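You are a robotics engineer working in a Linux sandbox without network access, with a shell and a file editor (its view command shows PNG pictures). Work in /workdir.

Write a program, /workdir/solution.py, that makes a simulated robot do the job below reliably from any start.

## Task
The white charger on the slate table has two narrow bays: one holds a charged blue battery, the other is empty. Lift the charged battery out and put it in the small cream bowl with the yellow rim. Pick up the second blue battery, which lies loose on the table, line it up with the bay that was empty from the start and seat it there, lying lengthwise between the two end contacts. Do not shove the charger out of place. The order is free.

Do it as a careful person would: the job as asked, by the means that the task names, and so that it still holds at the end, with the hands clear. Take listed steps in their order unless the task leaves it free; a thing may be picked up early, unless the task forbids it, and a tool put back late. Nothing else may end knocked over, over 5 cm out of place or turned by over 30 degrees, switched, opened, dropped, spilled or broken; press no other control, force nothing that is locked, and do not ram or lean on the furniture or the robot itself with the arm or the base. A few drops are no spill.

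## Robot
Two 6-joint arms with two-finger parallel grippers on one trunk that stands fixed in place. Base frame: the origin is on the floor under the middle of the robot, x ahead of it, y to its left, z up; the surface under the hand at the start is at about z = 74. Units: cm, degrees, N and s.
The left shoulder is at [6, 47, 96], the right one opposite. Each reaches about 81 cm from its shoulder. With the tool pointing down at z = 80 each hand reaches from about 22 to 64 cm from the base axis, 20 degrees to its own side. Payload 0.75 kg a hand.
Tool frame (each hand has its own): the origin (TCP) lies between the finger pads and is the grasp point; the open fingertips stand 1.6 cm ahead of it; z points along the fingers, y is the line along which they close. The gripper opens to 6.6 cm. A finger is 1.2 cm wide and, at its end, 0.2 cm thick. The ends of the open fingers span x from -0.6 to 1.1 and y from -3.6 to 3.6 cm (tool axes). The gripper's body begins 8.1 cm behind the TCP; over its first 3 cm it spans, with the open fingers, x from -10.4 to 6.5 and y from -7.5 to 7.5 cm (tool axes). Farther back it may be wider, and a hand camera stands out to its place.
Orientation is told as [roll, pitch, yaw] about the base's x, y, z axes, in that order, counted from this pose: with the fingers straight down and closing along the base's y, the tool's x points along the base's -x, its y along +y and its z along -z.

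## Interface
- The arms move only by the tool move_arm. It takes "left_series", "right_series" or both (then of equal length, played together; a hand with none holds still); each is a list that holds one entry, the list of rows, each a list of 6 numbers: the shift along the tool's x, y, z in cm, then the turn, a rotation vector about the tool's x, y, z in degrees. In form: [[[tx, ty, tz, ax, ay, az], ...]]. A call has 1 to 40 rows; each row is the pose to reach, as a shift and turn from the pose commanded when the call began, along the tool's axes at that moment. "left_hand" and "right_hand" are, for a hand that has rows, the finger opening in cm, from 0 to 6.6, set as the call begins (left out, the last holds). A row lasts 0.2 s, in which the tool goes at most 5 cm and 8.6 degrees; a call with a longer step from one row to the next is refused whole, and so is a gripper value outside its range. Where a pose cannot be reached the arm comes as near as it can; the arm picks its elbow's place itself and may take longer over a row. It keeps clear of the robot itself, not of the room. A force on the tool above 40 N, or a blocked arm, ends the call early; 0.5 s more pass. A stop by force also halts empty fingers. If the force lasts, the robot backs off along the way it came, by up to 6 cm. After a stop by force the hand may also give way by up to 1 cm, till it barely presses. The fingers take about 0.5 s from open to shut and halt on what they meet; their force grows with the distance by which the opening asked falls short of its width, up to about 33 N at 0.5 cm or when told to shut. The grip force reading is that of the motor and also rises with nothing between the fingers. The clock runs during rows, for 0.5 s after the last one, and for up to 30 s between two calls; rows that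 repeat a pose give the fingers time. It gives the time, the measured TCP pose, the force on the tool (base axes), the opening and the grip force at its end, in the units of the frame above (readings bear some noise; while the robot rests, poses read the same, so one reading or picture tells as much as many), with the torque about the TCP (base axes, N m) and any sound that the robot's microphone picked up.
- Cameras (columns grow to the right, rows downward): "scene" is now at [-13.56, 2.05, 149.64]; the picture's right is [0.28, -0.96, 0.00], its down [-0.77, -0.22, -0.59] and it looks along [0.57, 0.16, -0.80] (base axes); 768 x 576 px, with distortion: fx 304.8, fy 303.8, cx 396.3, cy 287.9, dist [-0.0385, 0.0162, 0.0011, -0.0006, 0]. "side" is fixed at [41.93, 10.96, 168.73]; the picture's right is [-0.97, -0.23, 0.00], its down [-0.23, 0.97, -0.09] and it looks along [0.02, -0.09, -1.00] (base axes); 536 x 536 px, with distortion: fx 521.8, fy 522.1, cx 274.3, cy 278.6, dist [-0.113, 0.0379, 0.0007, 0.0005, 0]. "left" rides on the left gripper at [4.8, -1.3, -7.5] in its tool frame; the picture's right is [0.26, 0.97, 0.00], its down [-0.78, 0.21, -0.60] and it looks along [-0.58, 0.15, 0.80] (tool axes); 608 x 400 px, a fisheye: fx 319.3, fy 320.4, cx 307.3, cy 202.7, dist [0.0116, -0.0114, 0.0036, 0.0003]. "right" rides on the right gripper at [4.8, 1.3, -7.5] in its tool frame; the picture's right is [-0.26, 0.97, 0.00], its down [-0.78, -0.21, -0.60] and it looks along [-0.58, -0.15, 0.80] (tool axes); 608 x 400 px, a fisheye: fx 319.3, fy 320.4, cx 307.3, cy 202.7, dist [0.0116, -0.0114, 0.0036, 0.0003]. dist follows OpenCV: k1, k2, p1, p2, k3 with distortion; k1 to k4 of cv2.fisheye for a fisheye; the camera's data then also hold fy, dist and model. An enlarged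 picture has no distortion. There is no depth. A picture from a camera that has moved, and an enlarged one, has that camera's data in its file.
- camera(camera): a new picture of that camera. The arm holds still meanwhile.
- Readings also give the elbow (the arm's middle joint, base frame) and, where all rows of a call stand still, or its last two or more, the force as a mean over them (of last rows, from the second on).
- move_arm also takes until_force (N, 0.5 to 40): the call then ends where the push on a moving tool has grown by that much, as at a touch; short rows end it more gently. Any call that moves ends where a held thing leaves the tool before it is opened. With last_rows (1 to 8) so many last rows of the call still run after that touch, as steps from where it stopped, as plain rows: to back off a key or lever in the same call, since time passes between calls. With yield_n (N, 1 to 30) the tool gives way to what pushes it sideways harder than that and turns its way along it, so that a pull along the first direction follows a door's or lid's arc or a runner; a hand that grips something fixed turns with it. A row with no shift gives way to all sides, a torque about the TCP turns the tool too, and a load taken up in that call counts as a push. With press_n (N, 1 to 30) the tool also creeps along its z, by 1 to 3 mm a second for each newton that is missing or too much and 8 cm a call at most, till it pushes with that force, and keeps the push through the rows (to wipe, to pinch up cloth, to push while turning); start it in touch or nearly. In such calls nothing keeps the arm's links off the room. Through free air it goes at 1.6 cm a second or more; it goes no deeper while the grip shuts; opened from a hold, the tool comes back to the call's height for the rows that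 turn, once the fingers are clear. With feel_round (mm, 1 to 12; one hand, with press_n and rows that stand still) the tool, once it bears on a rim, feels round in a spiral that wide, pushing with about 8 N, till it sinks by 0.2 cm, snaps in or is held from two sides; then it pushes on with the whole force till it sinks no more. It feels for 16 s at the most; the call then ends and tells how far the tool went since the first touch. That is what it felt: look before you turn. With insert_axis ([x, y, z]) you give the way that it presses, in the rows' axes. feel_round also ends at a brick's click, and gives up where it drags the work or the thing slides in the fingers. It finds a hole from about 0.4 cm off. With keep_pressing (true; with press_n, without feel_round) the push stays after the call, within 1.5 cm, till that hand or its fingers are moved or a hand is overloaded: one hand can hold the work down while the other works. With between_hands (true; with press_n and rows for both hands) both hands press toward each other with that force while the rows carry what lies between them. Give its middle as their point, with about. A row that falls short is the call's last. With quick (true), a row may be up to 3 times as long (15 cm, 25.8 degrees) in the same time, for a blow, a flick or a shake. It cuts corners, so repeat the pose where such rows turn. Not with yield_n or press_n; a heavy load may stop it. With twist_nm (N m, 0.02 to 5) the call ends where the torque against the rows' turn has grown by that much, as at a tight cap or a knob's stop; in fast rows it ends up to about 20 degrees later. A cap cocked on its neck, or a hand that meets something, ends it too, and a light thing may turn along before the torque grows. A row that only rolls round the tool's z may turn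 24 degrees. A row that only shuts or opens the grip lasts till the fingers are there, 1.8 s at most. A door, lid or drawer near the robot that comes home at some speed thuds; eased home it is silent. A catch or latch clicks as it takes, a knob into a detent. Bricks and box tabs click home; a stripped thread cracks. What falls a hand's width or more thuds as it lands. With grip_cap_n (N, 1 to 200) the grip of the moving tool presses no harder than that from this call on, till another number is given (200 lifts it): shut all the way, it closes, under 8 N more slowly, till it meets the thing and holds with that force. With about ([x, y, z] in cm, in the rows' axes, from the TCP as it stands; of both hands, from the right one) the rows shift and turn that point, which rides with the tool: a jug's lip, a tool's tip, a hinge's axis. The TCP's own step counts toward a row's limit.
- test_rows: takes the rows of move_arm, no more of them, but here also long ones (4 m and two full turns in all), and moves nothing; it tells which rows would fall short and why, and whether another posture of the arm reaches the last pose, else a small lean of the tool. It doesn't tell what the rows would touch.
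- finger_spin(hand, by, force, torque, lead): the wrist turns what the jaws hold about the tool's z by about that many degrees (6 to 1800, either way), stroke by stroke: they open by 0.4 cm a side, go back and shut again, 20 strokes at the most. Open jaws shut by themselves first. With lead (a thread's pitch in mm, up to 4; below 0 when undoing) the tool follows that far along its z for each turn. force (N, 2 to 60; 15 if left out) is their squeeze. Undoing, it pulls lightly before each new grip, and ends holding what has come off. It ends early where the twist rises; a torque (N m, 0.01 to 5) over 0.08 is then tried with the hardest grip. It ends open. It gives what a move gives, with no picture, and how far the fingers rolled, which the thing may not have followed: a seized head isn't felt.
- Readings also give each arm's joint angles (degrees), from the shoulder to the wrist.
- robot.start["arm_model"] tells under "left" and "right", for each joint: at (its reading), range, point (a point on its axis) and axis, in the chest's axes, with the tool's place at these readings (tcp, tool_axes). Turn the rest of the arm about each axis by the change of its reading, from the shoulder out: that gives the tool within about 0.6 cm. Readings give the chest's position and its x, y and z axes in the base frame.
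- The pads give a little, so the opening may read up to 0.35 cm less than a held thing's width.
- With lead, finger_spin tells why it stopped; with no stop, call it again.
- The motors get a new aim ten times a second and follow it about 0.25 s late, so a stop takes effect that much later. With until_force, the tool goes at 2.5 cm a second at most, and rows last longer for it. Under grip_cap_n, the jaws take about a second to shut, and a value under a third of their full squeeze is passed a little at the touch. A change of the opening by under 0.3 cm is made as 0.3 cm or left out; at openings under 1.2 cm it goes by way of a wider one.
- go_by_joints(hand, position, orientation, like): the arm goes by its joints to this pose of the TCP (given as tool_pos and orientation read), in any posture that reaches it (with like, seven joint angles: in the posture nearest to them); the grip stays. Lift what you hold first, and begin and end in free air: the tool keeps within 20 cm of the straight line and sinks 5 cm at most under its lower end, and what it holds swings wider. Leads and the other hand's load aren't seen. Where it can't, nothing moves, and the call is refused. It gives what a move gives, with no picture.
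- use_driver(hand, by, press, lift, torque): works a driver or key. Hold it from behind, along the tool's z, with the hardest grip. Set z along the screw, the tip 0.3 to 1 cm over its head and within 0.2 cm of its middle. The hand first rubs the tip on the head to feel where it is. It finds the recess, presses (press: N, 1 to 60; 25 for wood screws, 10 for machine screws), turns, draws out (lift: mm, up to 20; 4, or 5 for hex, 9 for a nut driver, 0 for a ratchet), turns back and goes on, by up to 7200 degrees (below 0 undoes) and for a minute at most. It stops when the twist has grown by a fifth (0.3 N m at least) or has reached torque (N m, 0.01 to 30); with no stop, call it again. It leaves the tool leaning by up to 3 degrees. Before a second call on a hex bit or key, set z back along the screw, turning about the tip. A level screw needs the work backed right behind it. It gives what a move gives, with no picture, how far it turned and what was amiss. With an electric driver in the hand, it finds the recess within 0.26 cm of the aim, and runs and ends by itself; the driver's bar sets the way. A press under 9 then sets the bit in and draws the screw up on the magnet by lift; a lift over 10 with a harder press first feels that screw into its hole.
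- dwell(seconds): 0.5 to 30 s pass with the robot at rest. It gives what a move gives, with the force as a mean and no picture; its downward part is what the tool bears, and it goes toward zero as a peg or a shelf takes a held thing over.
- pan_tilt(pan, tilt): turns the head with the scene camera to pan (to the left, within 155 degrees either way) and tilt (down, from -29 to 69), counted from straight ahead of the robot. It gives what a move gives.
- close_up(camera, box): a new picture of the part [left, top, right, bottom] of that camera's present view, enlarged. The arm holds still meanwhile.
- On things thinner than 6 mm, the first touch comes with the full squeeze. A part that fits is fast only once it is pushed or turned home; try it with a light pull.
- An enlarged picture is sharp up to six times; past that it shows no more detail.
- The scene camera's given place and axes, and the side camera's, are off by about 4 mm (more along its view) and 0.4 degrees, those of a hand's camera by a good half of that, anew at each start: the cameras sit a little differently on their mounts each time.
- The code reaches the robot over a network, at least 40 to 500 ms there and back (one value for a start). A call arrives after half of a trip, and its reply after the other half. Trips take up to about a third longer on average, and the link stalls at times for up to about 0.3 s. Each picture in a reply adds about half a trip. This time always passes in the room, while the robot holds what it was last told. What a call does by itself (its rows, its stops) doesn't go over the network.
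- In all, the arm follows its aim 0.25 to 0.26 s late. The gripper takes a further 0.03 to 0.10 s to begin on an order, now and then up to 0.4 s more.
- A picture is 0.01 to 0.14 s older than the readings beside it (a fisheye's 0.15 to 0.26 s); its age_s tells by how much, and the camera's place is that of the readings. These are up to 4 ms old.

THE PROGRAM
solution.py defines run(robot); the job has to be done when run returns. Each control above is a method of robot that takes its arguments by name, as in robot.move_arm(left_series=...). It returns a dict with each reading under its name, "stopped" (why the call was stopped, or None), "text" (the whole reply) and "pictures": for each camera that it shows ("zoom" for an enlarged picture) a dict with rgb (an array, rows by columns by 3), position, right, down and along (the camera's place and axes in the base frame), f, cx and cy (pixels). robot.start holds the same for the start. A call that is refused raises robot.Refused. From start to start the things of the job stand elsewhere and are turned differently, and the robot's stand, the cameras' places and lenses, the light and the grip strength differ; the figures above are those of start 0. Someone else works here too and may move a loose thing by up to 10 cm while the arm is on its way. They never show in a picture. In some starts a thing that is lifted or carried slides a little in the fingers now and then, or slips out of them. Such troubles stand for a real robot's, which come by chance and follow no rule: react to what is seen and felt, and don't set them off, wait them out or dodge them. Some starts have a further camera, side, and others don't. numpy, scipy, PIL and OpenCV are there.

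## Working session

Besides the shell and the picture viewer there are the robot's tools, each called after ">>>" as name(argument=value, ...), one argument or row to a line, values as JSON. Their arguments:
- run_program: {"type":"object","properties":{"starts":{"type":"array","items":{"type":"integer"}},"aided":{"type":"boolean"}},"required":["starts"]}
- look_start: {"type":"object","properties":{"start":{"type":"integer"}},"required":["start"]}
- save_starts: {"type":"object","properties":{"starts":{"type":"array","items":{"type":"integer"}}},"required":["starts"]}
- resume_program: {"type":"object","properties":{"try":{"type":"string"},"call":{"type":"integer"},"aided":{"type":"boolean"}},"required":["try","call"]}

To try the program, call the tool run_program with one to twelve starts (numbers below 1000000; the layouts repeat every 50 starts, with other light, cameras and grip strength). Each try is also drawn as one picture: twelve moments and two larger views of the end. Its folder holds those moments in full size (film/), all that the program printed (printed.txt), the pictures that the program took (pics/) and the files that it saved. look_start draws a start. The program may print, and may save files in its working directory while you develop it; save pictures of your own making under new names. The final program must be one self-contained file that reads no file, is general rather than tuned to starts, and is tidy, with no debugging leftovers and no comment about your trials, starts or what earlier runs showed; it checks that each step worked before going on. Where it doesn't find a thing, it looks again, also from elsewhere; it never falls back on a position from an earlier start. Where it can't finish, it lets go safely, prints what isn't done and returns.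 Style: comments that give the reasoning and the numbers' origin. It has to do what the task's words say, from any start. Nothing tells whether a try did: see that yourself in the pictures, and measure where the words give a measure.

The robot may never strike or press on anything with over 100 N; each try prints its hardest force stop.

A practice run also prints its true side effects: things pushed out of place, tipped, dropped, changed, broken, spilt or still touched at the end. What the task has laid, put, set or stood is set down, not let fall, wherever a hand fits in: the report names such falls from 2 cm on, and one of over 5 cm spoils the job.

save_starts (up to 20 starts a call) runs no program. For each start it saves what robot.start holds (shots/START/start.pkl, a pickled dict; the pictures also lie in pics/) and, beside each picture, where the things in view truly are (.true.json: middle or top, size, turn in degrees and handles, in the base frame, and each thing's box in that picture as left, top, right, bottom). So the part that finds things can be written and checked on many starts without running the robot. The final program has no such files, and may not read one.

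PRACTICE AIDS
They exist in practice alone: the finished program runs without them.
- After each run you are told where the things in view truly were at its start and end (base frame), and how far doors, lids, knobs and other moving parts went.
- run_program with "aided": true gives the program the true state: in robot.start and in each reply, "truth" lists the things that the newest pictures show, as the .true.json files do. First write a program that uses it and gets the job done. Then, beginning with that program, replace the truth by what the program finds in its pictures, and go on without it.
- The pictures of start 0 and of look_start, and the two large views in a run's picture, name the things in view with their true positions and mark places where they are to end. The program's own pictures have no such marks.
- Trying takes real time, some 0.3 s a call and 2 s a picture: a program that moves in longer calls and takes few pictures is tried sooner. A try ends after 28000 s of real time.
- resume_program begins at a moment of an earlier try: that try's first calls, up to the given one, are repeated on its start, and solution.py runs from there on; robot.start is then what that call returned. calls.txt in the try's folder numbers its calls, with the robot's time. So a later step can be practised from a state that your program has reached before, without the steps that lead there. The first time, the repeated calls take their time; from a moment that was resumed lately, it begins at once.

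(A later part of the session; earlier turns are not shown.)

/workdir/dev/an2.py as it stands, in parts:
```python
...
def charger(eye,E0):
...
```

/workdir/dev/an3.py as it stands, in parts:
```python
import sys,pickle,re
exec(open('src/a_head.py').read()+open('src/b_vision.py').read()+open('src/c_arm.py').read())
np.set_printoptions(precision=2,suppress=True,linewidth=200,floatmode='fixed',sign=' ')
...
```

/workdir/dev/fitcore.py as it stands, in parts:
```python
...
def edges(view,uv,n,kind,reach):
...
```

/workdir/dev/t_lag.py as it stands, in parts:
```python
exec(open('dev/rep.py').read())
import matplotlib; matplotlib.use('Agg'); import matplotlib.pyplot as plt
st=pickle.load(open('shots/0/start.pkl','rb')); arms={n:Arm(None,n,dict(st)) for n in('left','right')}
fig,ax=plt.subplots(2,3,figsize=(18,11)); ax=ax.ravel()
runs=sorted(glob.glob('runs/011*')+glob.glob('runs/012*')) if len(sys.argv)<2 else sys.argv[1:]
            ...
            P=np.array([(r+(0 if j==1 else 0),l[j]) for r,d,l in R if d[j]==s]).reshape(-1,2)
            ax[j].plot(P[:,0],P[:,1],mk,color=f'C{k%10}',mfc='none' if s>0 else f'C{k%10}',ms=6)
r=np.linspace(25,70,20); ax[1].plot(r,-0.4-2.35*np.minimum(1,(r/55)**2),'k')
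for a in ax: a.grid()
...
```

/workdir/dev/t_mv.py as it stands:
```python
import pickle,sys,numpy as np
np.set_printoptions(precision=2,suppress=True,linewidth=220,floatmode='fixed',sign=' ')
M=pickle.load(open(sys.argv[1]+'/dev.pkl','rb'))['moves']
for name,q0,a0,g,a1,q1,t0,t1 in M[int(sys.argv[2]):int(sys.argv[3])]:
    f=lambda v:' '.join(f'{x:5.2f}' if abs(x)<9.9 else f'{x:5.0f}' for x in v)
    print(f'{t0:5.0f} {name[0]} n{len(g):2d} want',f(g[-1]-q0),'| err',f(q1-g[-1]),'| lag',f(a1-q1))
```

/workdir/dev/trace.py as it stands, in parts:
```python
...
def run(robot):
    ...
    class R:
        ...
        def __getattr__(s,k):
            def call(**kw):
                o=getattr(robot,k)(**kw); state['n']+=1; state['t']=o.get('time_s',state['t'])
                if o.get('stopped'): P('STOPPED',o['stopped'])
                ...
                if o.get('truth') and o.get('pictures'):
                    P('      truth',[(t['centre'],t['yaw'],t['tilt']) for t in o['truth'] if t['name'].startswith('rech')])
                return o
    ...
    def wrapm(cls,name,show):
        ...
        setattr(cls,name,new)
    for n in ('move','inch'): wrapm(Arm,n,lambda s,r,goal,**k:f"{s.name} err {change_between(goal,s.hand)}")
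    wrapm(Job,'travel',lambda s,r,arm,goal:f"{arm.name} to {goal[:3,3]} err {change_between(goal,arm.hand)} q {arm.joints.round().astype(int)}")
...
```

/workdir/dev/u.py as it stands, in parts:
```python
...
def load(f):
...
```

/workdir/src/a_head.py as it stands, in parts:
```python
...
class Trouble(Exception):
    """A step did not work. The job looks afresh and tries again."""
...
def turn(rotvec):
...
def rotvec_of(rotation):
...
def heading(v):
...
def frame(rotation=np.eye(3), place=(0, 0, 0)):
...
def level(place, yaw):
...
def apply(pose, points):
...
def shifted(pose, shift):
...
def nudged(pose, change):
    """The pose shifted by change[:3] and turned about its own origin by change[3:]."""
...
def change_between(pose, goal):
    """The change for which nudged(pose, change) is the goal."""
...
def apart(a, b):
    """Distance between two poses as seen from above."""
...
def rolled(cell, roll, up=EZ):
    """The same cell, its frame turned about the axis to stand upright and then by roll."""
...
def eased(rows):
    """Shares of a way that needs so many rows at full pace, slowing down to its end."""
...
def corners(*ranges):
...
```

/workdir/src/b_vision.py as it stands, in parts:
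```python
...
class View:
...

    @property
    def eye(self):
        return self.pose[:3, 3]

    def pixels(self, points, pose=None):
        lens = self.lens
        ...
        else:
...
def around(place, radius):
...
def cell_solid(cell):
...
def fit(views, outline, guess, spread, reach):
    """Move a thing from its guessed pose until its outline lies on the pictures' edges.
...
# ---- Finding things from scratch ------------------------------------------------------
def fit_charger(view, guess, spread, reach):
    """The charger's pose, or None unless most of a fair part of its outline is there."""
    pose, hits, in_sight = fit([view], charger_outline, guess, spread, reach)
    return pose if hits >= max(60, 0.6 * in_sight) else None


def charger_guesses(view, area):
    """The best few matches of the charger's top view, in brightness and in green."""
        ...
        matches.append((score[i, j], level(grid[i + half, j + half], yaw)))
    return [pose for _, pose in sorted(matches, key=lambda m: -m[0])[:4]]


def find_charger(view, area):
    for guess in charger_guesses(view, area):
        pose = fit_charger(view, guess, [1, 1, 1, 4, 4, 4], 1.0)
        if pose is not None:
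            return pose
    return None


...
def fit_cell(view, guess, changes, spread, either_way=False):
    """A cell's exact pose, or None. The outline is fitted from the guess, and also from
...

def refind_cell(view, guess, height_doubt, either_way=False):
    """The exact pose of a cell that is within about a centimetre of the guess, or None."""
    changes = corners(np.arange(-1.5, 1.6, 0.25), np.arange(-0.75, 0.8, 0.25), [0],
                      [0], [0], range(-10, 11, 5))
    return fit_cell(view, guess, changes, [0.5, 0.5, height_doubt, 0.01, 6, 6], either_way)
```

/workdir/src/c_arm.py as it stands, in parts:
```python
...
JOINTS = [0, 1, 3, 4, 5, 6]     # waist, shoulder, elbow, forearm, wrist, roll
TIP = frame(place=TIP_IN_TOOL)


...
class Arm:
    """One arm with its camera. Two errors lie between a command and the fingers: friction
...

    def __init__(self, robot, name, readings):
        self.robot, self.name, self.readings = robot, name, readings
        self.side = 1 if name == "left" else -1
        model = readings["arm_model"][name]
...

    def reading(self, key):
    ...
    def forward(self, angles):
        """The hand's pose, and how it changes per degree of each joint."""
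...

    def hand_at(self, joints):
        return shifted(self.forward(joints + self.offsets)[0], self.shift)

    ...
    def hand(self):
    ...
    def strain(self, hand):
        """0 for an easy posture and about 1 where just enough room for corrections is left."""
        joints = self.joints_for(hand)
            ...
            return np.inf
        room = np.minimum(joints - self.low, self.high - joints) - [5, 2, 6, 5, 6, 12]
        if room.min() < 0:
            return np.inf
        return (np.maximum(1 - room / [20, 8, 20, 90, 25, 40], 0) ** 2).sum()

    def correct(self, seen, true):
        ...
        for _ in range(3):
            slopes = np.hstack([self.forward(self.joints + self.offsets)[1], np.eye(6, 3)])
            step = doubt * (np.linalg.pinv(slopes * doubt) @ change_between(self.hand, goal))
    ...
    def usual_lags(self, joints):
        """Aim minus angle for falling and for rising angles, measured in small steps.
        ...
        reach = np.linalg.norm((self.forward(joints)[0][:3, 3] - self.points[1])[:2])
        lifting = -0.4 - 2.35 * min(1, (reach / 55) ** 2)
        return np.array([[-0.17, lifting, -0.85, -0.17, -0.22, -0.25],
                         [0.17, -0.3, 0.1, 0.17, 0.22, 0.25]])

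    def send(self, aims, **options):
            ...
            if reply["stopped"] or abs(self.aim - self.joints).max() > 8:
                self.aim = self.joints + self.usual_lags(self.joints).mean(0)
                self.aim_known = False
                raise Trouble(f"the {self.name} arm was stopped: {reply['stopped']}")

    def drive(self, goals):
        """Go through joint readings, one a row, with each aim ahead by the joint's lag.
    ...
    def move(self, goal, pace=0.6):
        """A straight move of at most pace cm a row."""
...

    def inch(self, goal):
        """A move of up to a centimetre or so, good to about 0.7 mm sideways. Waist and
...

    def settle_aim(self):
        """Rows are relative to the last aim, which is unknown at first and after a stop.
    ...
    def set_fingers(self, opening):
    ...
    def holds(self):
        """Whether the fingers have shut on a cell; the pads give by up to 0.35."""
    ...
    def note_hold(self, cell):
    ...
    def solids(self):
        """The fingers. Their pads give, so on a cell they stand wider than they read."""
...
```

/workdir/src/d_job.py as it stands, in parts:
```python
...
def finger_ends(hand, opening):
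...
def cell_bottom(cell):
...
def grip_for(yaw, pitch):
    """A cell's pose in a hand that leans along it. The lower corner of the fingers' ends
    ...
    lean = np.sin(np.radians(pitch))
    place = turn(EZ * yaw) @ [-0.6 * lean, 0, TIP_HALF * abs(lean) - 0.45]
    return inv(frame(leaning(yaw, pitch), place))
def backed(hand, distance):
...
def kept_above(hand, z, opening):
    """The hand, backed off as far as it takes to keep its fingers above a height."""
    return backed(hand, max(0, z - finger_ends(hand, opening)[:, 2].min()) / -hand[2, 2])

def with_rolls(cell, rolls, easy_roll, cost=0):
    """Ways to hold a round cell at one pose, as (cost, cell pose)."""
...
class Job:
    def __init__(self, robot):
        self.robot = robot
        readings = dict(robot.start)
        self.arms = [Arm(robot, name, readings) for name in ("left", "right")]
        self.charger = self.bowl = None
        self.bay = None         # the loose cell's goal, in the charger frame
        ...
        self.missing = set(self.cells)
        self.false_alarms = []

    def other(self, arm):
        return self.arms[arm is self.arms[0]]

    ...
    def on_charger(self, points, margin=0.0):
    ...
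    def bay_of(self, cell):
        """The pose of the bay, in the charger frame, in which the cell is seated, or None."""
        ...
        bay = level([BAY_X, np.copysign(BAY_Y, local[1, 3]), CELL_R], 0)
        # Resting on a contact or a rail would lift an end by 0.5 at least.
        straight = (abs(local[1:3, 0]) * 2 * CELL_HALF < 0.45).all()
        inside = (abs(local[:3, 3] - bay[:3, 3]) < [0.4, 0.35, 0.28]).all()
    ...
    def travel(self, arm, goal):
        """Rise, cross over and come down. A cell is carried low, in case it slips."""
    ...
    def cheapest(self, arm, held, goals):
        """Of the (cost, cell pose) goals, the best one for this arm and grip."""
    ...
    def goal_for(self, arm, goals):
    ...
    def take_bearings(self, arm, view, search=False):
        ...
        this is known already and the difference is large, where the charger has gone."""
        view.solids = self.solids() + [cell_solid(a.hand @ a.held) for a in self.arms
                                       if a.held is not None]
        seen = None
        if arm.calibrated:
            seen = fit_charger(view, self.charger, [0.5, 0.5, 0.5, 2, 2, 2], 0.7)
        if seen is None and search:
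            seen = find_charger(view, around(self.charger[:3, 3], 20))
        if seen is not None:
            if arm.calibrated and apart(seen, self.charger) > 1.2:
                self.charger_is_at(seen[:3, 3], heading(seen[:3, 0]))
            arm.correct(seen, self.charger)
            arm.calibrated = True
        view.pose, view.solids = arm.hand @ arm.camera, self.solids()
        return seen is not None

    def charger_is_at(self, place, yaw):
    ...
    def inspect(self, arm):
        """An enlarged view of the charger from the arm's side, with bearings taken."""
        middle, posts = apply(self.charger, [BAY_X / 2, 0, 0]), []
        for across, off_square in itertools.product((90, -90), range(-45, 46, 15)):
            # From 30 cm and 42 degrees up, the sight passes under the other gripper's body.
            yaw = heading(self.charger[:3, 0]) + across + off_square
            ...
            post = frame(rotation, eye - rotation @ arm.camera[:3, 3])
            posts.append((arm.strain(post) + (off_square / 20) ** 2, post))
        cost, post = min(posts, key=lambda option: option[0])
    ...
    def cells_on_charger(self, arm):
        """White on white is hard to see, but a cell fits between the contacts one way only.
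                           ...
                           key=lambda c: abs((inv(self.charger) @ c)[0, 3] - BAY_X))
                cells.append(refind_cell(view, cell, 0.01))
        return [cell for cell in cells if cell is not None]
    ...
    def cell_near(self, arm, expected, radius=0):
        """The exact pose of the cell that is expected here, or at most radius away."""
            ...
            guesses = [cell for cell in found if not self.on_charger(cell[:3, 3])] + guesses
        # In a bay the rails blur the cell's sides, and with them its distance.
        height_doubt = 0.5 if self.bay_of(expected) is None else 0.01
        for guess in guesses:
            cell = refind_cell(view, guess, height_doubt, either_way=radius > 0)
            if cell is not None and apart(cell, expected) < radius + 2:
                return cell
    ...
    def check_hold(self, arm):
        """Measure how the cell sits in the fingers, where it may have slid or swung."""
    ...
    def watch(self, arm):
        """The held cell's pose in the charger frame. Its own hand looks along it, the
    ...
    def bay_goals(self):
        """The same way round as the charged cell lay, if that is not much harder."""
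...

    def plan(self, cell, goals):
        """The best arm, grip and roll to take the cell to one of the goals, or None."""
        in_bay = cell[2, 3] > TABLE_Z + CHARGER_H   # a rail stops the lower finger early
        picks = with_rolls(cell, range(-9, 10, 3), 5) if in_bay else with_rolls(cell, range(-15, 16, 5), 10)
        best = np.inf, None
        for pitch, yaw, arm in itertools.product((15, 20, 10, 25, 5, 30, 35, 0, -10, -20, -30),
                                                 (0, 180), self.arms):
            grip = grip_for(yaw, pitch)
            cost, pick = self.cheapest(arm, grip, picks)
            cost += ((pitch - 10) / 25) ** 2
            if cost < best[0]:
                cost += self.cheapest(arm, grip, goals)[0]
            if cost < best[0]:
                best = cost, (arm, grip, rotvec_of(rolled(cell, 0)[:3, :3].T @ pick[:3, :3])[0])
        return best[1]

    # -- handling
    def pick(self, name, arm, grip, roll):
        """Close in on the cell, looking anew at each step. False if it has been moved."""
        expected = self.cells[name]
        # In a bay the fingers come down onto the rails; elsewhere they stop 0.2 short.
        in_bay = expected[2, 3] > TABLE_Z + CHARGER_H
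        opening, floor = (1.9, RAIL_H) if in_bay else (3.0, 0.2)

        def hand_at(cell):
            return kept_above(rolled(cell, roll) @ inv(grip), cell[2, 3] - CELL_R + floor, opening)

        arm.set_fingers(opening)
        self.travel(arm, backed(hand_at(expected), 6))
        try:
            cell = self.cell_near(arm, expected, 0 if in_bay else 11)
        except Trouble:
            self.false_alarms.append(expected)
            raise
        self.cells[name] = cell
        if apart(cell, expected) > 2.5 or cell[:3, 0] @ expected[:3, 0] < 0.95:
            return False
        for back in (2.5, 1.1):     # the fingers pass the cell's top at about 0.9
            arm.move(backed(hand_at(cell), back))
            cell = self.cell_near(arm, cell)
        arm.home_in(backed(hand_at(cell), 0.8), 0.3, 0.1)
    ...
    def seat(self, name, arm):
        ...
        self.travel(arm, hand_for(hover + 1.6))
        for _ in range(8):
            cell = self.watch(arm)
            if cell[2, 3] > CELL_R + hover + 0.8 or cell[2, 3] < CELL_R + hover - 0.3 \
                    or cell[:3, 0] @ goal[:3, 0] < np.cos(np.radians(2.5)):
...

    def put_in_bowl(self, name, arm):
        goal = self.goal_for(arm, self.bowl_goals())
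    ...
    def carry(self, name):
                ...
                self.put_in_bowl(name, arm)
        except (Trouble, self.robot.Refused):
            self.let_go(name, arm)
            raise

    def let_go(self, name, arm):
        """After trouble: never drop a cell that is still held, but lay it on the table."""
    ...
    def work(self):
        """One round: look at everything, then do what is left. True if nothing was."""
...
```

View /tmp/a.png

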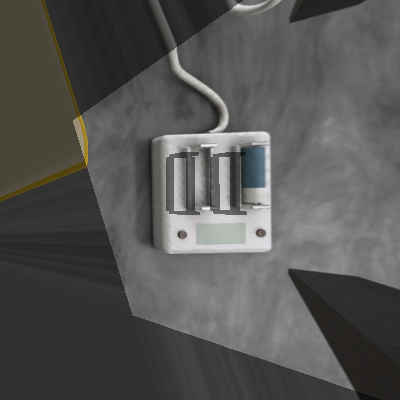

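```bash
cd /workdir && cat > dev/plot.py <<'E'
import cv2,numpy as np
COL=[(180,119,31),(14,127,255),(44,160,44),(40,39,214),(189,103,148),(75,86,140),(194,119,227),(127,127,127),(34,189,188),(207,190,23),(0,0,0),(255,0,0)]
class Plot:
    def __init__(s,xr,yr,title='',w=560,h=440,dx=10,dy=0.5):
        s.xr,s.yr,s.w,s.h=xr,yr,w,h; s.im=np.full((h,w,3),255,np.uint8)
        for x in np.arange(np.ceil(xr[0]/dx)*dx,xr[1],dx): cv2.line(s.im,s.p(x,yr[0]),s.p(x,yr[1]),(220,)*3); cv2.putText(s.im,f'{x:g}',(s.p(x,0)[0],h-4),0,0.4,(0,0,0))
        for y in np.arange(np.ceil(yr[0]/dy)*dy,yr[1],dy): cv2.line(s.im,s.p(xr[0],y),s.p(xr[1],y),(220,)*3); cv2.putText(s.im,f'{y:.2g}',(2,s.p(0,y)[1]),0,0.4,(0,0,0))
        cv2.putText(s.im,title,(60,16),0,0.55,(0,0,0)); cv2.rectangle(s.im,(0,0),(w-1,h-1),(0,0,0))
    def p(s,x,y): return int((x-s.xr[0])/(s.xr[1]-s.xr[0])*s.w),int((s.yr[1]-y)/(s.yr[1]-s.yr[0])*s.h)
    def dot(s,x,y,c=0,fill=True,sq=False):
        a,b=s.p(x,y)
        if sq: cv2.rectangle(s.im,(a-3,b-3),(a+3,b+3),COL[c%12],-1 if fill else 1)
        else: cv2.circle(s.im,(a,b),4,COL[c%12],-1 if fill else 1,cv2.LINE_AA)
    def line(s,xs,ys,c=10):
        for i in range(len(xs)-1): cv2.line(s.im,s.p(xs[i],ys[i]),s.p(xs[i+1],ys[i+1]),COL[c],1,cv2.LINE_AA)
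E
python3 - <<'E'
s=open('/workdir/dev/t_lag.py').read()
s=s.replace("import matplotlib; matplotlib.use('Agg'); import matplotlib.pyplot as plt","from plot import Plot")
s=s.replace("fig,ax=plt.subplots(2,3,figsize=(18,11)); ax=ax.ravel()","ax=[Plot((25,75),(-4.5,1) if j==1 else (-1.5,1.5),n) for j,n in enumerate('waist shoulder elbow forearm wrist roll'.split())]")
s=s.replace("ax[j].plot(P[:,0],P[:,1],mk,color=f'C{k%10}',mfc='none' if s>0 else f'C{k%10}',ms=6)","[ax[j].dot(x,y,k,s<0,mk=='o') for x,y in P]")
s=s[:s.index("r=np.linspace")]+"r=np.linspace(25,70,20); ax[1].line(r,-0.4-2.35*np.minimum(1,(r/55)**2))\ncv2.imwrite('/tmp/a.png',np.vstack([np.hstack([a.im for a in ax[i:i+3]]) for i in(0,3)]))\n"
open('/workdir/dev/t_lag.py','w').write(s)
E
python3 dev/t_lag.py
```

```text
(no output)
```

View /tmp/a.png

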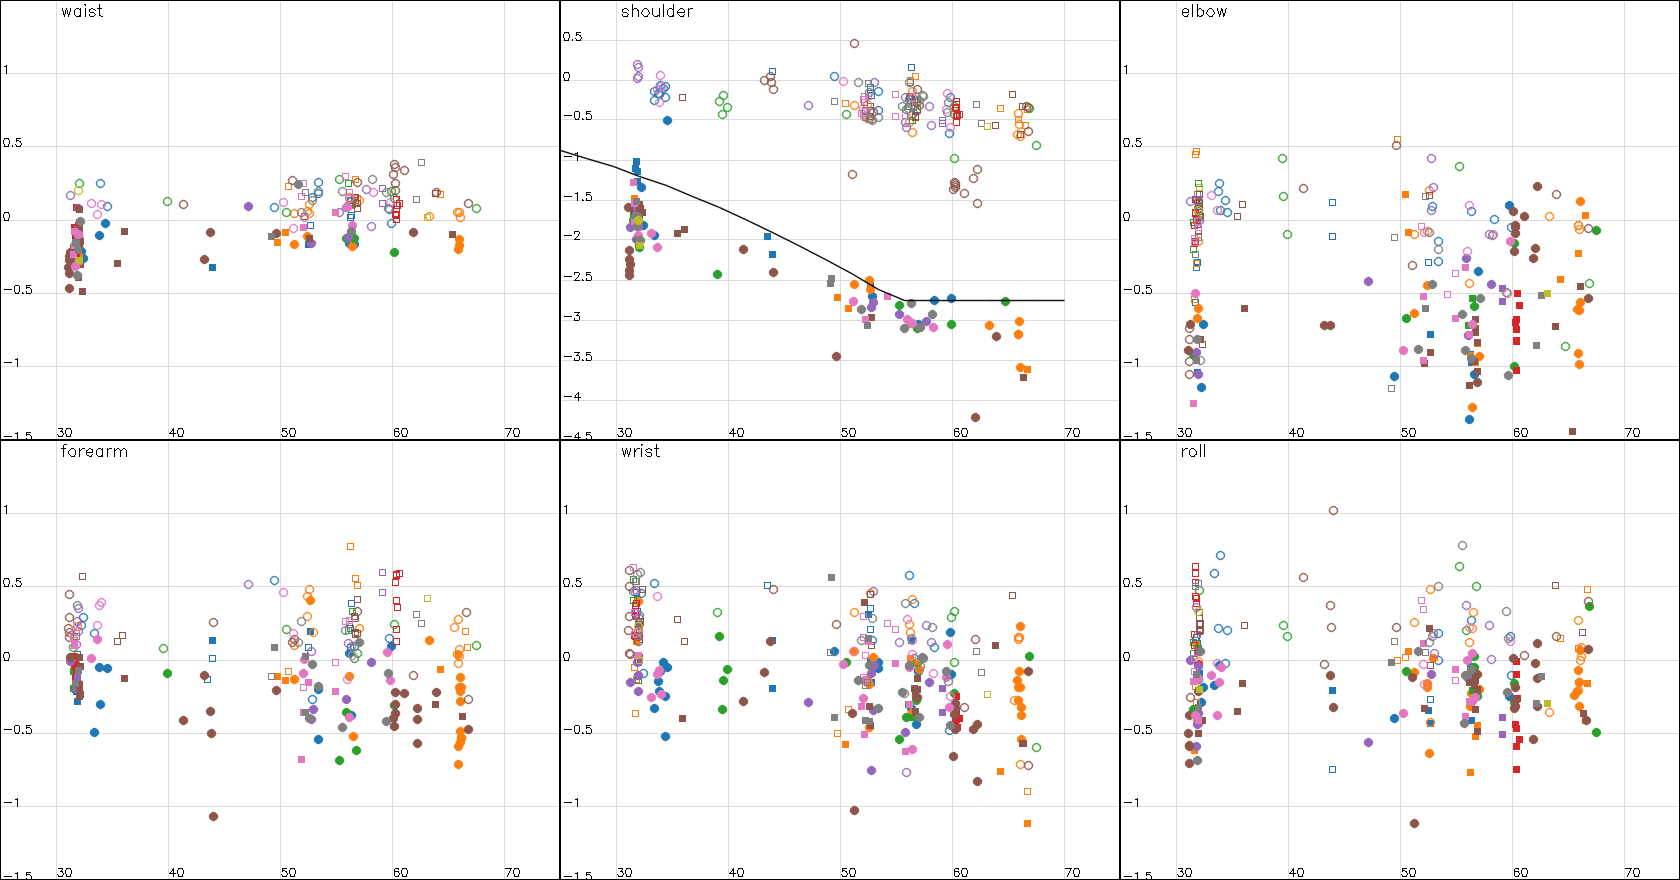

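```bash
cd /workdir && python3 dev/t_mv.py runs/012_start4 0 200 | awk '$2=="r" && $1>=72 && $1<=165' | cut -c1-170; python3 - <<'E'
exec(open('/workdir/dev/rep.py').read())
st=pickle.load(open('shots/0/start.pkl','rb')); a=Arm(None,'left',dict(st)); print(a.low,a.high)
E
```

```text
   74 r n14 want  1.72 -9.76    11 -1.98 -0.45  3.43 | err -0.02  0.46 -0.07  0.08  0.25  0.07 | lag  0.19 -3.21  0.17 -0.22 -0.04  0.16
   78 r n26 want   -36   -56    33    33    50   -61 | err  0.16  0.44  0.06 -0.05  0.02  0.25 | lag -0.33 -1.60 -0.89  0.22  0.20 -0.50
  131 r n23 want    30    56   -41   -13   -30    21 | err -0.06  1.05 -0.80  0.06  0.70  0.05 | lag  0.20 -1.35 -0.05 -0.22 -0.48 -0.27
  136 r n23 want   -29   -56    42    13    30   -20 | err  0.30  1.28 -0.03 -0.31 -0.08  0.45 | lag -0.47 -2.44 -0.82  0.45  0.30 -0.70
  156 r n23 want    29    55   -41   -13   -30    19 | err -0.11  0.99 -0.81  0.14  0.51  0.09 | lag  0.25 -1.29 -0.04 -0.30 -0.30 -0.32
  162 r n23 want   -29   -57    42    13    30   -20 | err  0.11  1.09  0.20 -0.02 -0.28  0.34 | lag -0.28 -2.25 -1.05  0.15  0.50 -0.59
[-173.00 -102.00   30.00 -173.00   10.00 -173.00] [ 173.00   68.00  176.00  173.00  124.00  173.00]
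```

```bash
cd /workdir && rm -rf dev/src_v2 && cp -r src dev/src_v2 && python3 - <<'E'
import re
def sub(path,old,new,count=1):
    s=open(path).read(); assert s.count(old)>=1,(path,old); assert count!=1 or s.count(old)==1,(path,old,'many'); open(path,'w').write(s.replace(old,new))
B,C,D='src/b_vision.py','src/c_arm.py','src/d_job.py'
sub(B,'''def fit_charger(view, guess, spread, reach):
    """The charger's pose, or None unless most of a fair part of its outline is there."""
    pose, hits, in_sight = fit([view], charger_outline, guess, spread, reach)
    return pose if hits >= max(60, 0.6 * in_sight) else None
''','''def fit_charger(view, guesses, spread, reach):
    """The charger's pose, or None unless a fair part of its outline is in sight and
    nearly all of that lies on edges."""
    fits = [fit([view], charger_outline, guess, spread, reach) for guess in guesses]
    good = [(2 * hits - in_sight, pose) for pose, hits, in_sight in fits
            if hits >= max(60, 0.72 * in_sight)]
    return max(good, key=lambda pair: pair[0])[1] if good else None
''')
sub(B,'''    return [pose for _, pose in sorted(matches, key=lambda m: -m[0])[:4]]


def find_charger(view, area):
    for guess in charger_guesses(view, area):
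        pose = fit_charger(view, guess, [1, 1, 1, 4, 4, 4], 1.0)
        if pose is not None:
            return pose
    return None
''','''    return [pose for _, pose in sorted(matches, key=lambda m: -m[0])[:3]]


def find_charger(view, area):
    """Display and lamps look the same after half a turn, so each guess is tried both ways."""
    ways = np.eye(4), level([2 * LAMP_X, 0, 0], 180)
    guesses = [guess @ way for guess in charger_guesses(view, area) for way in ways]
    return fit_charger(view, guesses, [1, 1, 1, 4, 4, 4], 1.0)
''')
sub(B,'''def refind_cell(view, guess, height_doubt, either_way=False):
    """The exact pose of a cell that is within about a centimetre of the guess, or None."""
    changes = corners(np.arange(-1.5, 1.6, 0.25), np.arange(-0.75, 0.8, 0.25), [0],
                      [0], [0], range(-10, 11, 5))
    return fit_cell(view, guess, changes, [0.5, 0.5, height_doubt, 0.01, 6, 6], either_way)''',
'''def refind_cell(view, guess, seated=False, either_way=False):
    """The exact pose of a cell that is within about a centimetre of the guess, or None.
    In a bay the rails blur its sides, and with them its distance, so it is taken to lie
    level at the guess's height."""
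    changes = corners(np.arange(-1.5, 1.6, 0.25), np.arange(-0.75, 0.8, 0.25), [0],
                      [0], [0], range(-10, 11, 5))
    height, tilt = (0.01, 0.1) if seated else (0.5, 6)
    return fit_cell(view, guess, changes, [0.5, 0.5, height, 0.01, tilt, 6], either_way)''')

sub(C,'''TIP = frame(place=TIP_IN_TOOL)
''','''SHOULDER, WRIST = np.array([[0, 1, 0, 0, 0, 0], [0, 0, 0, 1, 1, 1]])
TIP = frame(place=TIP_IN_TOOL)
''')
sub(C,'''    def __init__(self, robot, name, readings):
        self.robot, self.name, self.readings = robot, name, readings
''','''    def __init__(self, robot, name, readings, both_arms):
        self.robot, self.name, self.readings, self.both_arms = robot, name, readings, both_arms
''')
sub(C,'''    def hand_at(self, joints):''','''    @property
    def slopes(self):
        return self.forward(self.joints + self.offsets)[1]

    def hand_at(self, joints):''')
sub(C,'''        """0 for an easy posture and about 1 where just enough room for corrections is left."""''',
'''        """0 for an easy posture, 1 or more where just enough room for corrections is left.
        The elbow counts most: near full stretch, moves and force readings get erratic."""''')
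sub(C,'''- [5, 2, 6, 5, 6, 12]''','''- [5, 2, 8, 5, 6, 12]''')
sub(C,'''        return (np.maximum(1 - room / [20, 8, 20, 90, 25, 40], 0) ** 2).sum()''',
'''        return np.maximum(1 - room / [20, 8, 27, 90, 25, 40], 0) ** 2 @ [1, 1, 5, 1, 1, 1]''')
sub(C,'''np.hstack([self.forward(self.joints + self.offsets)[1], np.eye(6, 3)])''','''np.hstack([self.slopes, np.eye(6, 3)])''')
sub(C,'''        lifting = -0.4 - 2.35 * min(1, (reach / 55) ** 2)
        return np.array([[-0.17, lifting, -0.85, -0.17, -0.22, -0.25],
                         [0.17, -0.3, 0.1, 0.17, 0.22, 0.25]])''',
'''        return np.array([[-0.15, -0.2 - 0.049 * reach, -0.75, -0.2, -0.25, -0.22],
                         [0.15, 0.25 - 0.011 * reach, 0.05, 0.2, 0.2, 0.22]])''')
sub(C,'''                self.aim = self.joints + self.usual_lags(self.joints).mean(0)
                self.aim_known = False
''','''                for arm in self.both_arms:      # a stop sets both aims to the readings
                    arm.aim, arm.aim_known = arm.joints, False
''')
s=open(C).read()
a=s.index("    def inch(self, goal):"); b=s.index("    def settle_aim(self):")
s=s[:a]+'''    def inch(self, goal, joints=SHOULDER + WRIST):
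        """A short move, or only some joints' part in it. Waist and elbow, whose friction
        would blur it, stand still, at the price of a slight tilt."""
        used, served, step = [1, 3, 4, 5], [0, 1, 2, 5], np.zeros(6)
        step[used] = np.linalg.solve(self.slopes[np.ix_(served, used)],
                                     change_between(self.hand, goal)[served])
        step *= joints
        self.drive([self.joints + step * share for share in eased(abs(step).max() / 0.6)])

    def above(self, goal, height):
        """The pose from which the shoulder alone brings the hand down to the goal. That is
        the surest way down, as the wrist's joints stick and slip by 0.7 mm or so."""
        return nudged(goal, self.slopes[:, 1] / self.slopes[2, 1] * height)

    def is_above(self, goal, along, across):
        """Whether that way would end within so much of the goal, along and across the cell."""
        miss = change_between(self.above(goal, self.hand[2, 3] - goal[2, 3]), self.hand)
        x, y, _ = miss[:3] @ turn(EZ * heading(goal[:3, 0]))
        return abs(x) < along and abs(y) < across and abs(miss[5]) < 1.5

    def line_up(self, goal, along, across):
        for _ in range(6):
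            if self.is_above(goal, along, across):
                break
            self.inch(goal, WRIST)

'''+s[b:]
open(C,'w').write(s)

sub(D,'''    place = turn(EZ * yaw) @ [-0.6 * lean, 0, TIP_HALF * abs(lean) - 0.45]''','''    place = turn(EZ * yaw) @ [0.6 * lean, 0, TIP_HALF * abs(lean) - 0.45]''')
sub(D,'''    """The hand, backed off as far as it takes to keep its fingers above a height."""
    return backed(hand, max(0, z - finger_ends(hand, opening)[:, 2].min()) / -hand[2, 2])''',
'''    """The hand, raised as far as it takes to keep its fingers above a height."""
    return shifted(hand, EZ * max(0, z - finger_ends(hand, opening)[:, 2].min()))''')
sub(D,'''        readings = dict(robot.start)
        self.arms = [Arm(robot, name, readings) for name in ("left", "right")]
''','''        self.arms, readings = [], dict(robot.start)
        self.arms += [Arm(robot, name, readings, self.arms) for name in ("left", "right")]
''')
sub(D,'''        self.false_alarms = []
''','''        self.false_alarms = []
        self.failed_grips = []
        self.round = 0
''')
sub(D,'''        # Resting on a contact or a rail would lift an end by 0.5 at least.
        straight = (abs(local[1:3, 0]) * 2 * CELL_HALF < 0.45).all()''','''        # The ends have 0.3 of play sideways. Resting on a contact lifts one by 1.2.
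        straight = (abs(local[1:3, 0]) * 2 * CELL_HALF < 0.6).all()''')
sub(D,'''        view.solids = self.solids() + [cell_solid(a.hand @ a.held) for a in self.arms
                                       if a.held is not None]
        seen = None
        if arm.calibrated:
            seen = fit_charger(view, self.charger, [0.5, 0.5, 0.5, 2, 2, 2], 0.7)
        if seen is None and search:
            seen = find_charger(view, around(self.charger[:3, 3], 20))
        if seen is not None:
''','''        seen = None
        if arm.calibrated:
            view.solids = self.solids() + [cell_solid(a.hand @ a.held) for a in self.arms
                                           if a.held is not None]
            seen = fit_charger(view, [self.charger], [0.5, 0.5, 0.5, 2, 2, 2], 0.7)
        if seen is None and search:
            view.solids = arm.solids()
            seen = find_charger(view, around(self.charger[:3, 3], 20))
        if seen is not None and not arm.calibrated:
            if (abs(change_between(seen, self.charger)) > [5, 5, 5, 12, 12, 12]).any():
                seen = None     # twice what the joints' errors can explain
        if seen is not None:
''')
sub(D,'''        middle, posts = apply(self.charger, [BAY_X / 2, 0, 0]), []
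''','''        middle, posts = apply(self.charger, [BAY_X / 2, 0, 0]), []
        slant = (0, 0, 15, -15)[self.round % 4]     # what keeps failing may work from elsewhere
''')
sub(D,'''(off_square / 20) ** 2, post))''','''((off_square - slant) / 15) ** 2, post))''')
sub(D,'''refind_cell(view, cell, 0.01))''','''refind_cell(view, cell, seated=True))''')
sub(D,'''        # In a bay the rails blur the cell's sides, and with them its distance.
        height_doubt = 0.5 if self.bay_of(expected) is None else 0.01
        for guess in guesses:
            cell = refind_cell(view, guess, height_doubt, either_way=radius > 0)
''','''        for guess in guesses:
            cell = refind_cell(view, guess, self.bay_of(expected) is not None, radius > 0)
''')
s=open(D).read()
a=s.index("    def plan(self, cell, goals):"); b=s.index("    def put_in_bowl(")
s=s[:a]+'''    def plan(self, cell, goals):
        """The best arm, grip and roll to take the cell to one of the goals, or None."""
        if self.on_charger(cell[:3, 3]):    # rolled, the lower finger meets its rail too soon
            picks = with_rolls(cell, range(-6, 7, 2), 2.5)
        else:
            picks = with_rolls(cell, range(-15, 16, 5), 10)
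        best = np.inf, None
        for pitch, yaw, arm in itertools.product((*range(5, 46, 5), 0, -10, -20, -30),
                                                 (0, 180), self.arms):
            grip = grip_for(yaw, pitch)
            cost, pick = self.cheapest(arm, grip, picks)
            cost += ((pitch - 10) / 30) ** 2
            cost += 0.5 * sum(arm is a and np.allclose(grip, g) for a, g in self.failed_grips)
            if cost < best[0]:
                cost += self.cheapest(arm, grip, goals)[0]
            if cost < best[0]:
                best = cost, (arm, grip, rotvec_of(rolled(cell, 0)[:3, :3].T @ pick[:3, :3])[0])
        return best[1]

    # -- handling
    def pick(self, name, arm, grip, roll):
        """Close in on the cell, looking anew at each step. False if it has been moved."""
        expected = self.cells[name]
        in_bay = self.on_charger(expected[:3, 3])
        opening = 1.9 if in_bay else 3.0    # at 1.9 each finger is over the middle of its rail

        def hand_at(cell):
            floor = self.charger[2, 3] + RAIL_H if in_bay else cell[2, 3] - CELL_R + 0.2
            return kept_above(rolled(cell, roll) @ inv(grip), floor, opening)

        arm.set_fingers(opening)
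        self.travel(arm, backed(hand_at(expected), 6))
        try:
            cell = self.cell_near(arm, expected, 0 if in_bay else 11)
        except Trouble:
            self.false_alarms.append(expected)
            raise
        self.cells[name] = cell
        if apart(cell, expected) > 2.5 or cell[:3, 0] @ expected[:3, 0] < np.cos(np.radians(10)):
            return False
        for height in (2.8, 1.7):           # the fingers pass the cell's top at about 1.1
            arm.move(arm.above(hand_at(cell), height))
            cell = self.cell_near(arm, cell)
        arm.line_up(hand_at(cell), 0.3, 0.07)
        # The rails leave only 0.2 of the cell's lower half, so rest on them with a newton or so.
        for _ in range(4):
            arm.inch(shifted(hand_at(cell), EZ * (-0.2 if in_bay else -0.05)), SHOULDER)
            cell = self.cell_near(arm, cell)
            if not arm.is_above(hand_at(cell), 0.6, 0.2 if in_bay else 0.4):
                arm.inch(arm.above(hand_at(cell), 0.7))
                arm.line_up(hand_at(cell), 0.3, 0.07)
            elif arm.hand[2, 3] - hand_at(cell)[2, 3] < 0.07:
                break
        arm.set_fingers(0)
        if not arm.holds():
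            raise Trouble("the fingers did not shut on the cell")
        arm.note_hold(cell)
        arm.held[1, 3] = 0      # the fingers centre it
        arm.inch(shifted(arm.hand, EZ * 2.2))
        self.check_hold(arm)
        return True

    def release(self, arm):
        """Open just wide enough to come free, and rise."""
        cell, arm.held = arm.hand @ arm.held, None
        arm.set_fingers(2.2)
        arm.inch(shifted(arm.hand, EZ * 4))
        return cell

    def seat(self, name, arm):
        """Line the cell up above the contacts, lower it between them and let go."""
        goal = inv(self.charger) @ self.goal_for(arm, self.bay_goals())

        def hand_for(height):
            return shifted(self.charger @ goal, EZ * height) @ inv(arm.held)

        self.travel(arm, hand_for(CONTACT_H + 2.2))
        for _ in range(12):
            cell = self.watch(arm)
            ends = cell_bottom(cell)[:, 2]
            if ends.max() < CONTACT_H - 0.25:
                break           # both ends are down between the contacts
            entry = hand_for(CONTACT_H - 0.15)
            fit_to_go = np.ptp(ends) < 0.3 and ends.min() < CONTACT_H + 1.3
            if fit_to_go and arm.is_above(entry, 0.08 if ends.max() > CONTACT_H else 0.25, 0.2):
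                # Fingers that open on the rails would drag the charger along.
                clear = kept_above(hand_for(0.1), self.charger[2, 3] + RAIL_H + 0.3, 1.7)
                height = min(clear[2, 3] - entry[2, 3], -0.3)
                arm.inch(arm.above(entry, height), SHOULDER)
                continue
            if not fit_to_go or ends.min() < CONTACT_H + 0.3:
                arm.move(arm.above(entry, 1.1), pace=0.3)
            arm.line_up(entry, 0.05, 0.12)
        else:
            raise Trouble("the cell does not go into the bay")
        self.cells[name] = self.release(arm)
        cells = self.cells_on_charger(self.other(arm))
        if not cells:
            raise Trouble("the cell is no longer on the charger")
        self.cells[name] = min(cells, key=lambda cell: apart(cell, self.cells[name]))

'''+s[b:]
open(D,'w').write(s)
sub(D,'''        except (Trouble, self.robot.Refused):
            self.let_go(name, arm)
''','''        except (Trouble, self.robot.Refused):
            self.failed_grips.append(plan[:2])
            self.let_go(name, arm)
''')
sub(D,'''    for _ in range(8):
        try:
            if job.work():''','''    for job.round in range(12):
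        try:
            if job.work():''')
T='dev/trace.py'
sub(T,"""for n in ('move','inch'): wrapm(Arm,n,lambda s,r,goal,**k:f"{s.name} err {change_between(goal,s.hand)}")""",
"""wrapm(Arm,'move',lambda s,r,goal,**k:f"{s.name} err {change_between(goal,s.hand)}")
    wrapm(Arm,'inch',lambda s,r,goal,j=SHOULDER+WRIST:f"{s.name} {'S'*j[1]+'W'*j[3]} err {change_between(s.above(goal,s.hand[2,3]-goal[2,3]) if j.sum()<4 else goal,s.hand)} dz {s.hand[2,3]-goal[2,3]:.2f} F {s.reading('ft_force')}")""")
sub(T,"""for t in o['truth'] if t['name'].startswith('rech')])""","""for t in o['truth'] if t['name'].startswith('rech')],[(t['name'][-4:],t['centre'][:2]) for t in o['truth'] if t['name'].endswith(('bowl','charger'))])""")
E
sed -i 's/Arm(None,n,dict(st))/Arm(None,n,dict(st),[])/' dev/t_lag.py; python3 dev/build.py dev/trace.py && python3 dev/t_plan.py $(seq 0 19) | cut -c1-170
```

```text
1475 lines
0 loose r p35 r0 q[  19   56   65   41   59 -102] -> [51.2  2.2] h180 r-15 c4.4 q[ 53  58  57 -34  37  80]
   relay r p40 r0 q[ 54  57  60 -46  47  82] -> [30.  0.] h120 r0 c0.0 q[  49   46   89   57   46 -113]
   bowl l p5 r0 q[63 47 76  0 52  3] -> [48.9 20.9] h40 r0 c0.0 q[  30   46   77    5   59 -113] 1.8s
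1 loose r p15 r-5 q[ 30  37  98  -1  61 159] -> [46.1 -2.8] h0 r5 c0.5 q[ 50  53  61 -10  53  56]
   bowl r p30 r0 q[ 53  45  81 -37  41  79] -> [35.8 13.7] h60 r0 c4.0 q[65 63 48 -4 39  7] 0.8s
2 loose r p40 r0 q[ 23  51  79  56  30 -86] -> [56.1 -2.8] h0 r10 c1.5 q[ 48  58  59 -42  36  81]
   bowl r p30 r0 q[ 45  58  54 -28  49  60] -> [37.5  9.5] h60 r0 c0.9 q[61 55 63 -1 32  2] 0.4s
3 loose r p10 r0 q[  29   23  126   17   35 -119] -> [46.2 -7.8] h0 r0 c0.0 q[47 50 66 -9 58 51]
   bowl r p15 r0 q[ 45  42  82 -15  46  54] -> [27.2  7.5] h100 r0 c0.4 q[ 66  53  64  11  51 -40] 0.4s
4 loose r p35 r-5 q[ 46  32 119 -74  31 116] -> [51.2  2.2] h0 r15 c2.4 q[ 53  58  57 -34  37  80]
   relay r p40 r0 q[ 54  57  60 -46  47  82] -> [30.  0.] h120 r0 c0.0 q[  49   46   89   57   46 -112]
   bowl l p5 r0 q[63 47 76  0 52  3] -> [34.  24.3] h40 r0 c0.1 q[  37   26  117    8   38 -110] 2.0s
5 loose r p25 r-5 q[  39   26  126   44   38 -117] -> [46.2 -2.8] h180 r0 c2.2 q[ 54  53  64 -26  52  68]
   relay r p10 r0 q[47 51 64 -9 59 51] -> [30.  0.] h-30 r0 c0.0 q[ 67  51  69 -11  62 102]
   bowl l p5 r0 q[64 48 75 -3 54 36] -> [48.7 11.8] h-40 r0 c0.0 q[39 51 66  0 58 -1] 1.8s
6 loose r p20 r0 q[ 24  46  81 -14  36  34] -> [51.1 -7.8] h180 r0 c2.2 q[ 46  53  62 -18  52  55]
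   relay r p15 r0 q[ 41  49  69 -13  52  48] -> [30.  0.] h120 r0 c0.0 q[ 58  46  79  18  49 -73]
   bowl l p5 r0 q[63 47 76  0 52  3] -> [44.3 14.9] h140 r0 c0.0 q[40 42 85  0 48  0] 2.0s
7 loose r p15 r0 q[ 32  28 116 -15  47 144] -> [46.1 -2.8] h0 r5 c0.5 q[ 50  53  61 -10  53  56]
   relay r p10 r0 q[47 51 64 -9 59 51] -> [30.  0.] h-30 r0 c0.0 q[ 67  51  69 -11  62 102]
   bowl l p5 r0 q[64 48 75 -3 54 36] -> [40.5 19.8] h0 r0 c0.0 q[ 39  34 101  -5  41  43] 2.1s
8 loose r p15 r0 q[  10   53   64   10   74 -143] -> [51.1 -7.8] h0 r5 c0.4 q[43 53 62 -8 52 48]
   relay r p15 r0 q[ 41  49  69 -12  52  48] -> [30.  0.] h120 r0 c0.0 q[ 58  46  79  18  49 -73]
   bowl l p15 r5 q[61 42 88  8 36 -4] -> [53.6 11.5] h140 r0 c0.4 q[36 53 64  1 48 -4] 2.2s
9 loose r p30 r0 q[  11   34  110   54   33 -107] -> [51.2 -2.8] h0 r5 c0.7 q[ 51  55  60 -29  45  69]
   relay r p25 r0 q[ 47  52  65 -25  48  61] -> [30.  0.] h120 r0 c0.0 q[ 54  45  84  33  45 -88]
   bowl l p5 r0 q[63 47 76  0 52  3] -> [37.8 21.7] h40 r0 c0.0 q[  36   32  106    7   44 -109] 1.8s
10 loose r p25 r0 q[  12   33  110   26   54 -142] -> [51.1 -2.8] h0 r10 c1.0 q[ 48  54  62 -18  42  62]
   relay r p25 r0 q[ 47  52  65 -25  48  61] -> [30.  0.] h120 r0 c0.0 q[ 54  45  84  33  45 -88]
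   bowl l p5 r0 q[63 47 76  0 52  3] -> [38.9 15.7] h40 r0 c0.0 q[  42   38   94    6   50 -103] 2.0s
11 loose r p15 r0 q[ 38  41  89 -11  37  36] -> [46.1 -2.8] h0 r5 c0.5 q[ 50  53  61 -10  53  56]
   relay r p10 r0 q[47 51 64 -9 59 51] -> [30.  0.] h-30 r0 c0.0 q[ 67  51  69 -11  62 102]
   bowl l p5 r0 q[64 47 75 -3 54 36] -> [44.6 17.3] h0 r0 c0.0 q[39 40 88 -4 48 41] 1.9s
12 loose r p10 r0 q[ 22  47  76 -10  62 121] -> [46.2 -7.8] h0 r0 c0.0 q[47 50 66 -9 58 51]
   relay r p10 r0 q[43 44 77 -9 52 48] -> [30.  0.] h-30 r0 c0.0 q[ 67  51  69 -11  62 102]
   bowl l p5 r0 q[64 48 75 -3 54 36] -> [48.6 10.9] h-40 r0 c0.1 q[40 52 64  0 59  0] 1.7s
13 loose r p10 r0 q[ 40  24 124  -1  22   4] -> [46.1 -2.8] h180 r-10 c2.8 q[48 52 62 -1 52 49]
   bowl r p30 r0 q[ 53  45  81 -37  41  79] -> [34.1 10.8] h80 r0 c0.8 q[ 61  56  63  17  34 -30] 0.8s
14 loose r p35 r-5 q[ 42  56  64 -42  53 101] -> [51.2  2.2] h180 r-15 c4.4 q[ 53  58  57 -34  37  80]
   relay r p40 r0 q[ 54  57  60 -46  47  82] -> [30.  0.] h120 r0 c0.0 q[  49   46   89   57   46 -113]
   bowl l p5 r0 q[63 47 76  0 52  3] -> [36.6 18.9] h40 r0 c0.0 q[  40   32  104    7   44 -105] 1.9s
15 loose r p20 r0 q[ 41  28 119 -30  42 126] -> [46.1 -2.8] h0 r5 c0.3 q[ 52  51  66 -17  48  62]
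   relay r p10 r0 q[47 51 64 -9 58 51] -> [30.  0.] h-30 r0 c0.0 q[ 67  51  69 -11  62 102]
   bowl l p5 r0 q[64 48 75 -3 54 36] -> [37.  17.4] h20 r0 c0.0 q[ 46  33 103  -7  42  70] 1.9s
16 loose r p10 r0 q[ 30  46  78   7  47 -36] -> [46.1 -7.8] h0 r0 c0.0 q[47 50 66 -9 58 51]
   relay r p10 r0 q[43 44 78 -9 51 48] -> [30.  0.] h-30 r0 c0.0 q[ 67  51  69 -11  62 102]
   bowl l p5 r0 q[64 47 75 -3 54 36] -> [45.2 13.8] h0 r0 c0.0 q[41 45 79 -4 52 44] 1.8s
17 loose r p15 r0 q[ 46  27 118  -8  20  17] -> [51.1 -2.8] h0 r15 c2.1 q[44 55 57  0 46 46]
   relay r p25 r0 q[ 47  52  65 -25  48  62] -> [30.  0.] h120 r0 c0.0 q[ 54  45  84  33  45 -88]
   bowl l p5 r0 q[63 47 76  0 52  3] -> [38.6 22.3] h40 r0 c0.0 q[  35   32  105    7   44 -110] 2.0s
18 loose r p25 r0 q[30 43 87 -5 25 10] -> [51.2  2.2] h180 r-20 c5.4 q[ 49  58  55 -11  36  61]
   relay r p40 r0 q[ 54  57  60 -46  47  82] -> [30.  0.] h120 r0 c0.0 q[  49   46   89   57   46 -113]
   bowl l p5 r0 q[63 47 76  0 52  3] -> [45.9 20.9] h40 r0 c0.0 q[  31   41   86    6   54 -112] 1.7s
19 loose r p15 r0 q[ 28  31 109  14  27 -38] -> [46.1 -2.8] h0 r5 c0.5 q[ 50  53  61 -10  53  56]
   relay r p10 r0 q[47 51 64 -9 59 51] -> [30.  0.] h-30 r0 c0.0 q[ 67  51  69 -11  62 102]
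   bowl l p5 r0 q[64 48 75 -3 54 36] -> [38.2 22.2] h60 r0 c0.0 q[ 40  31 106  -7  43 105] 2.0s
```

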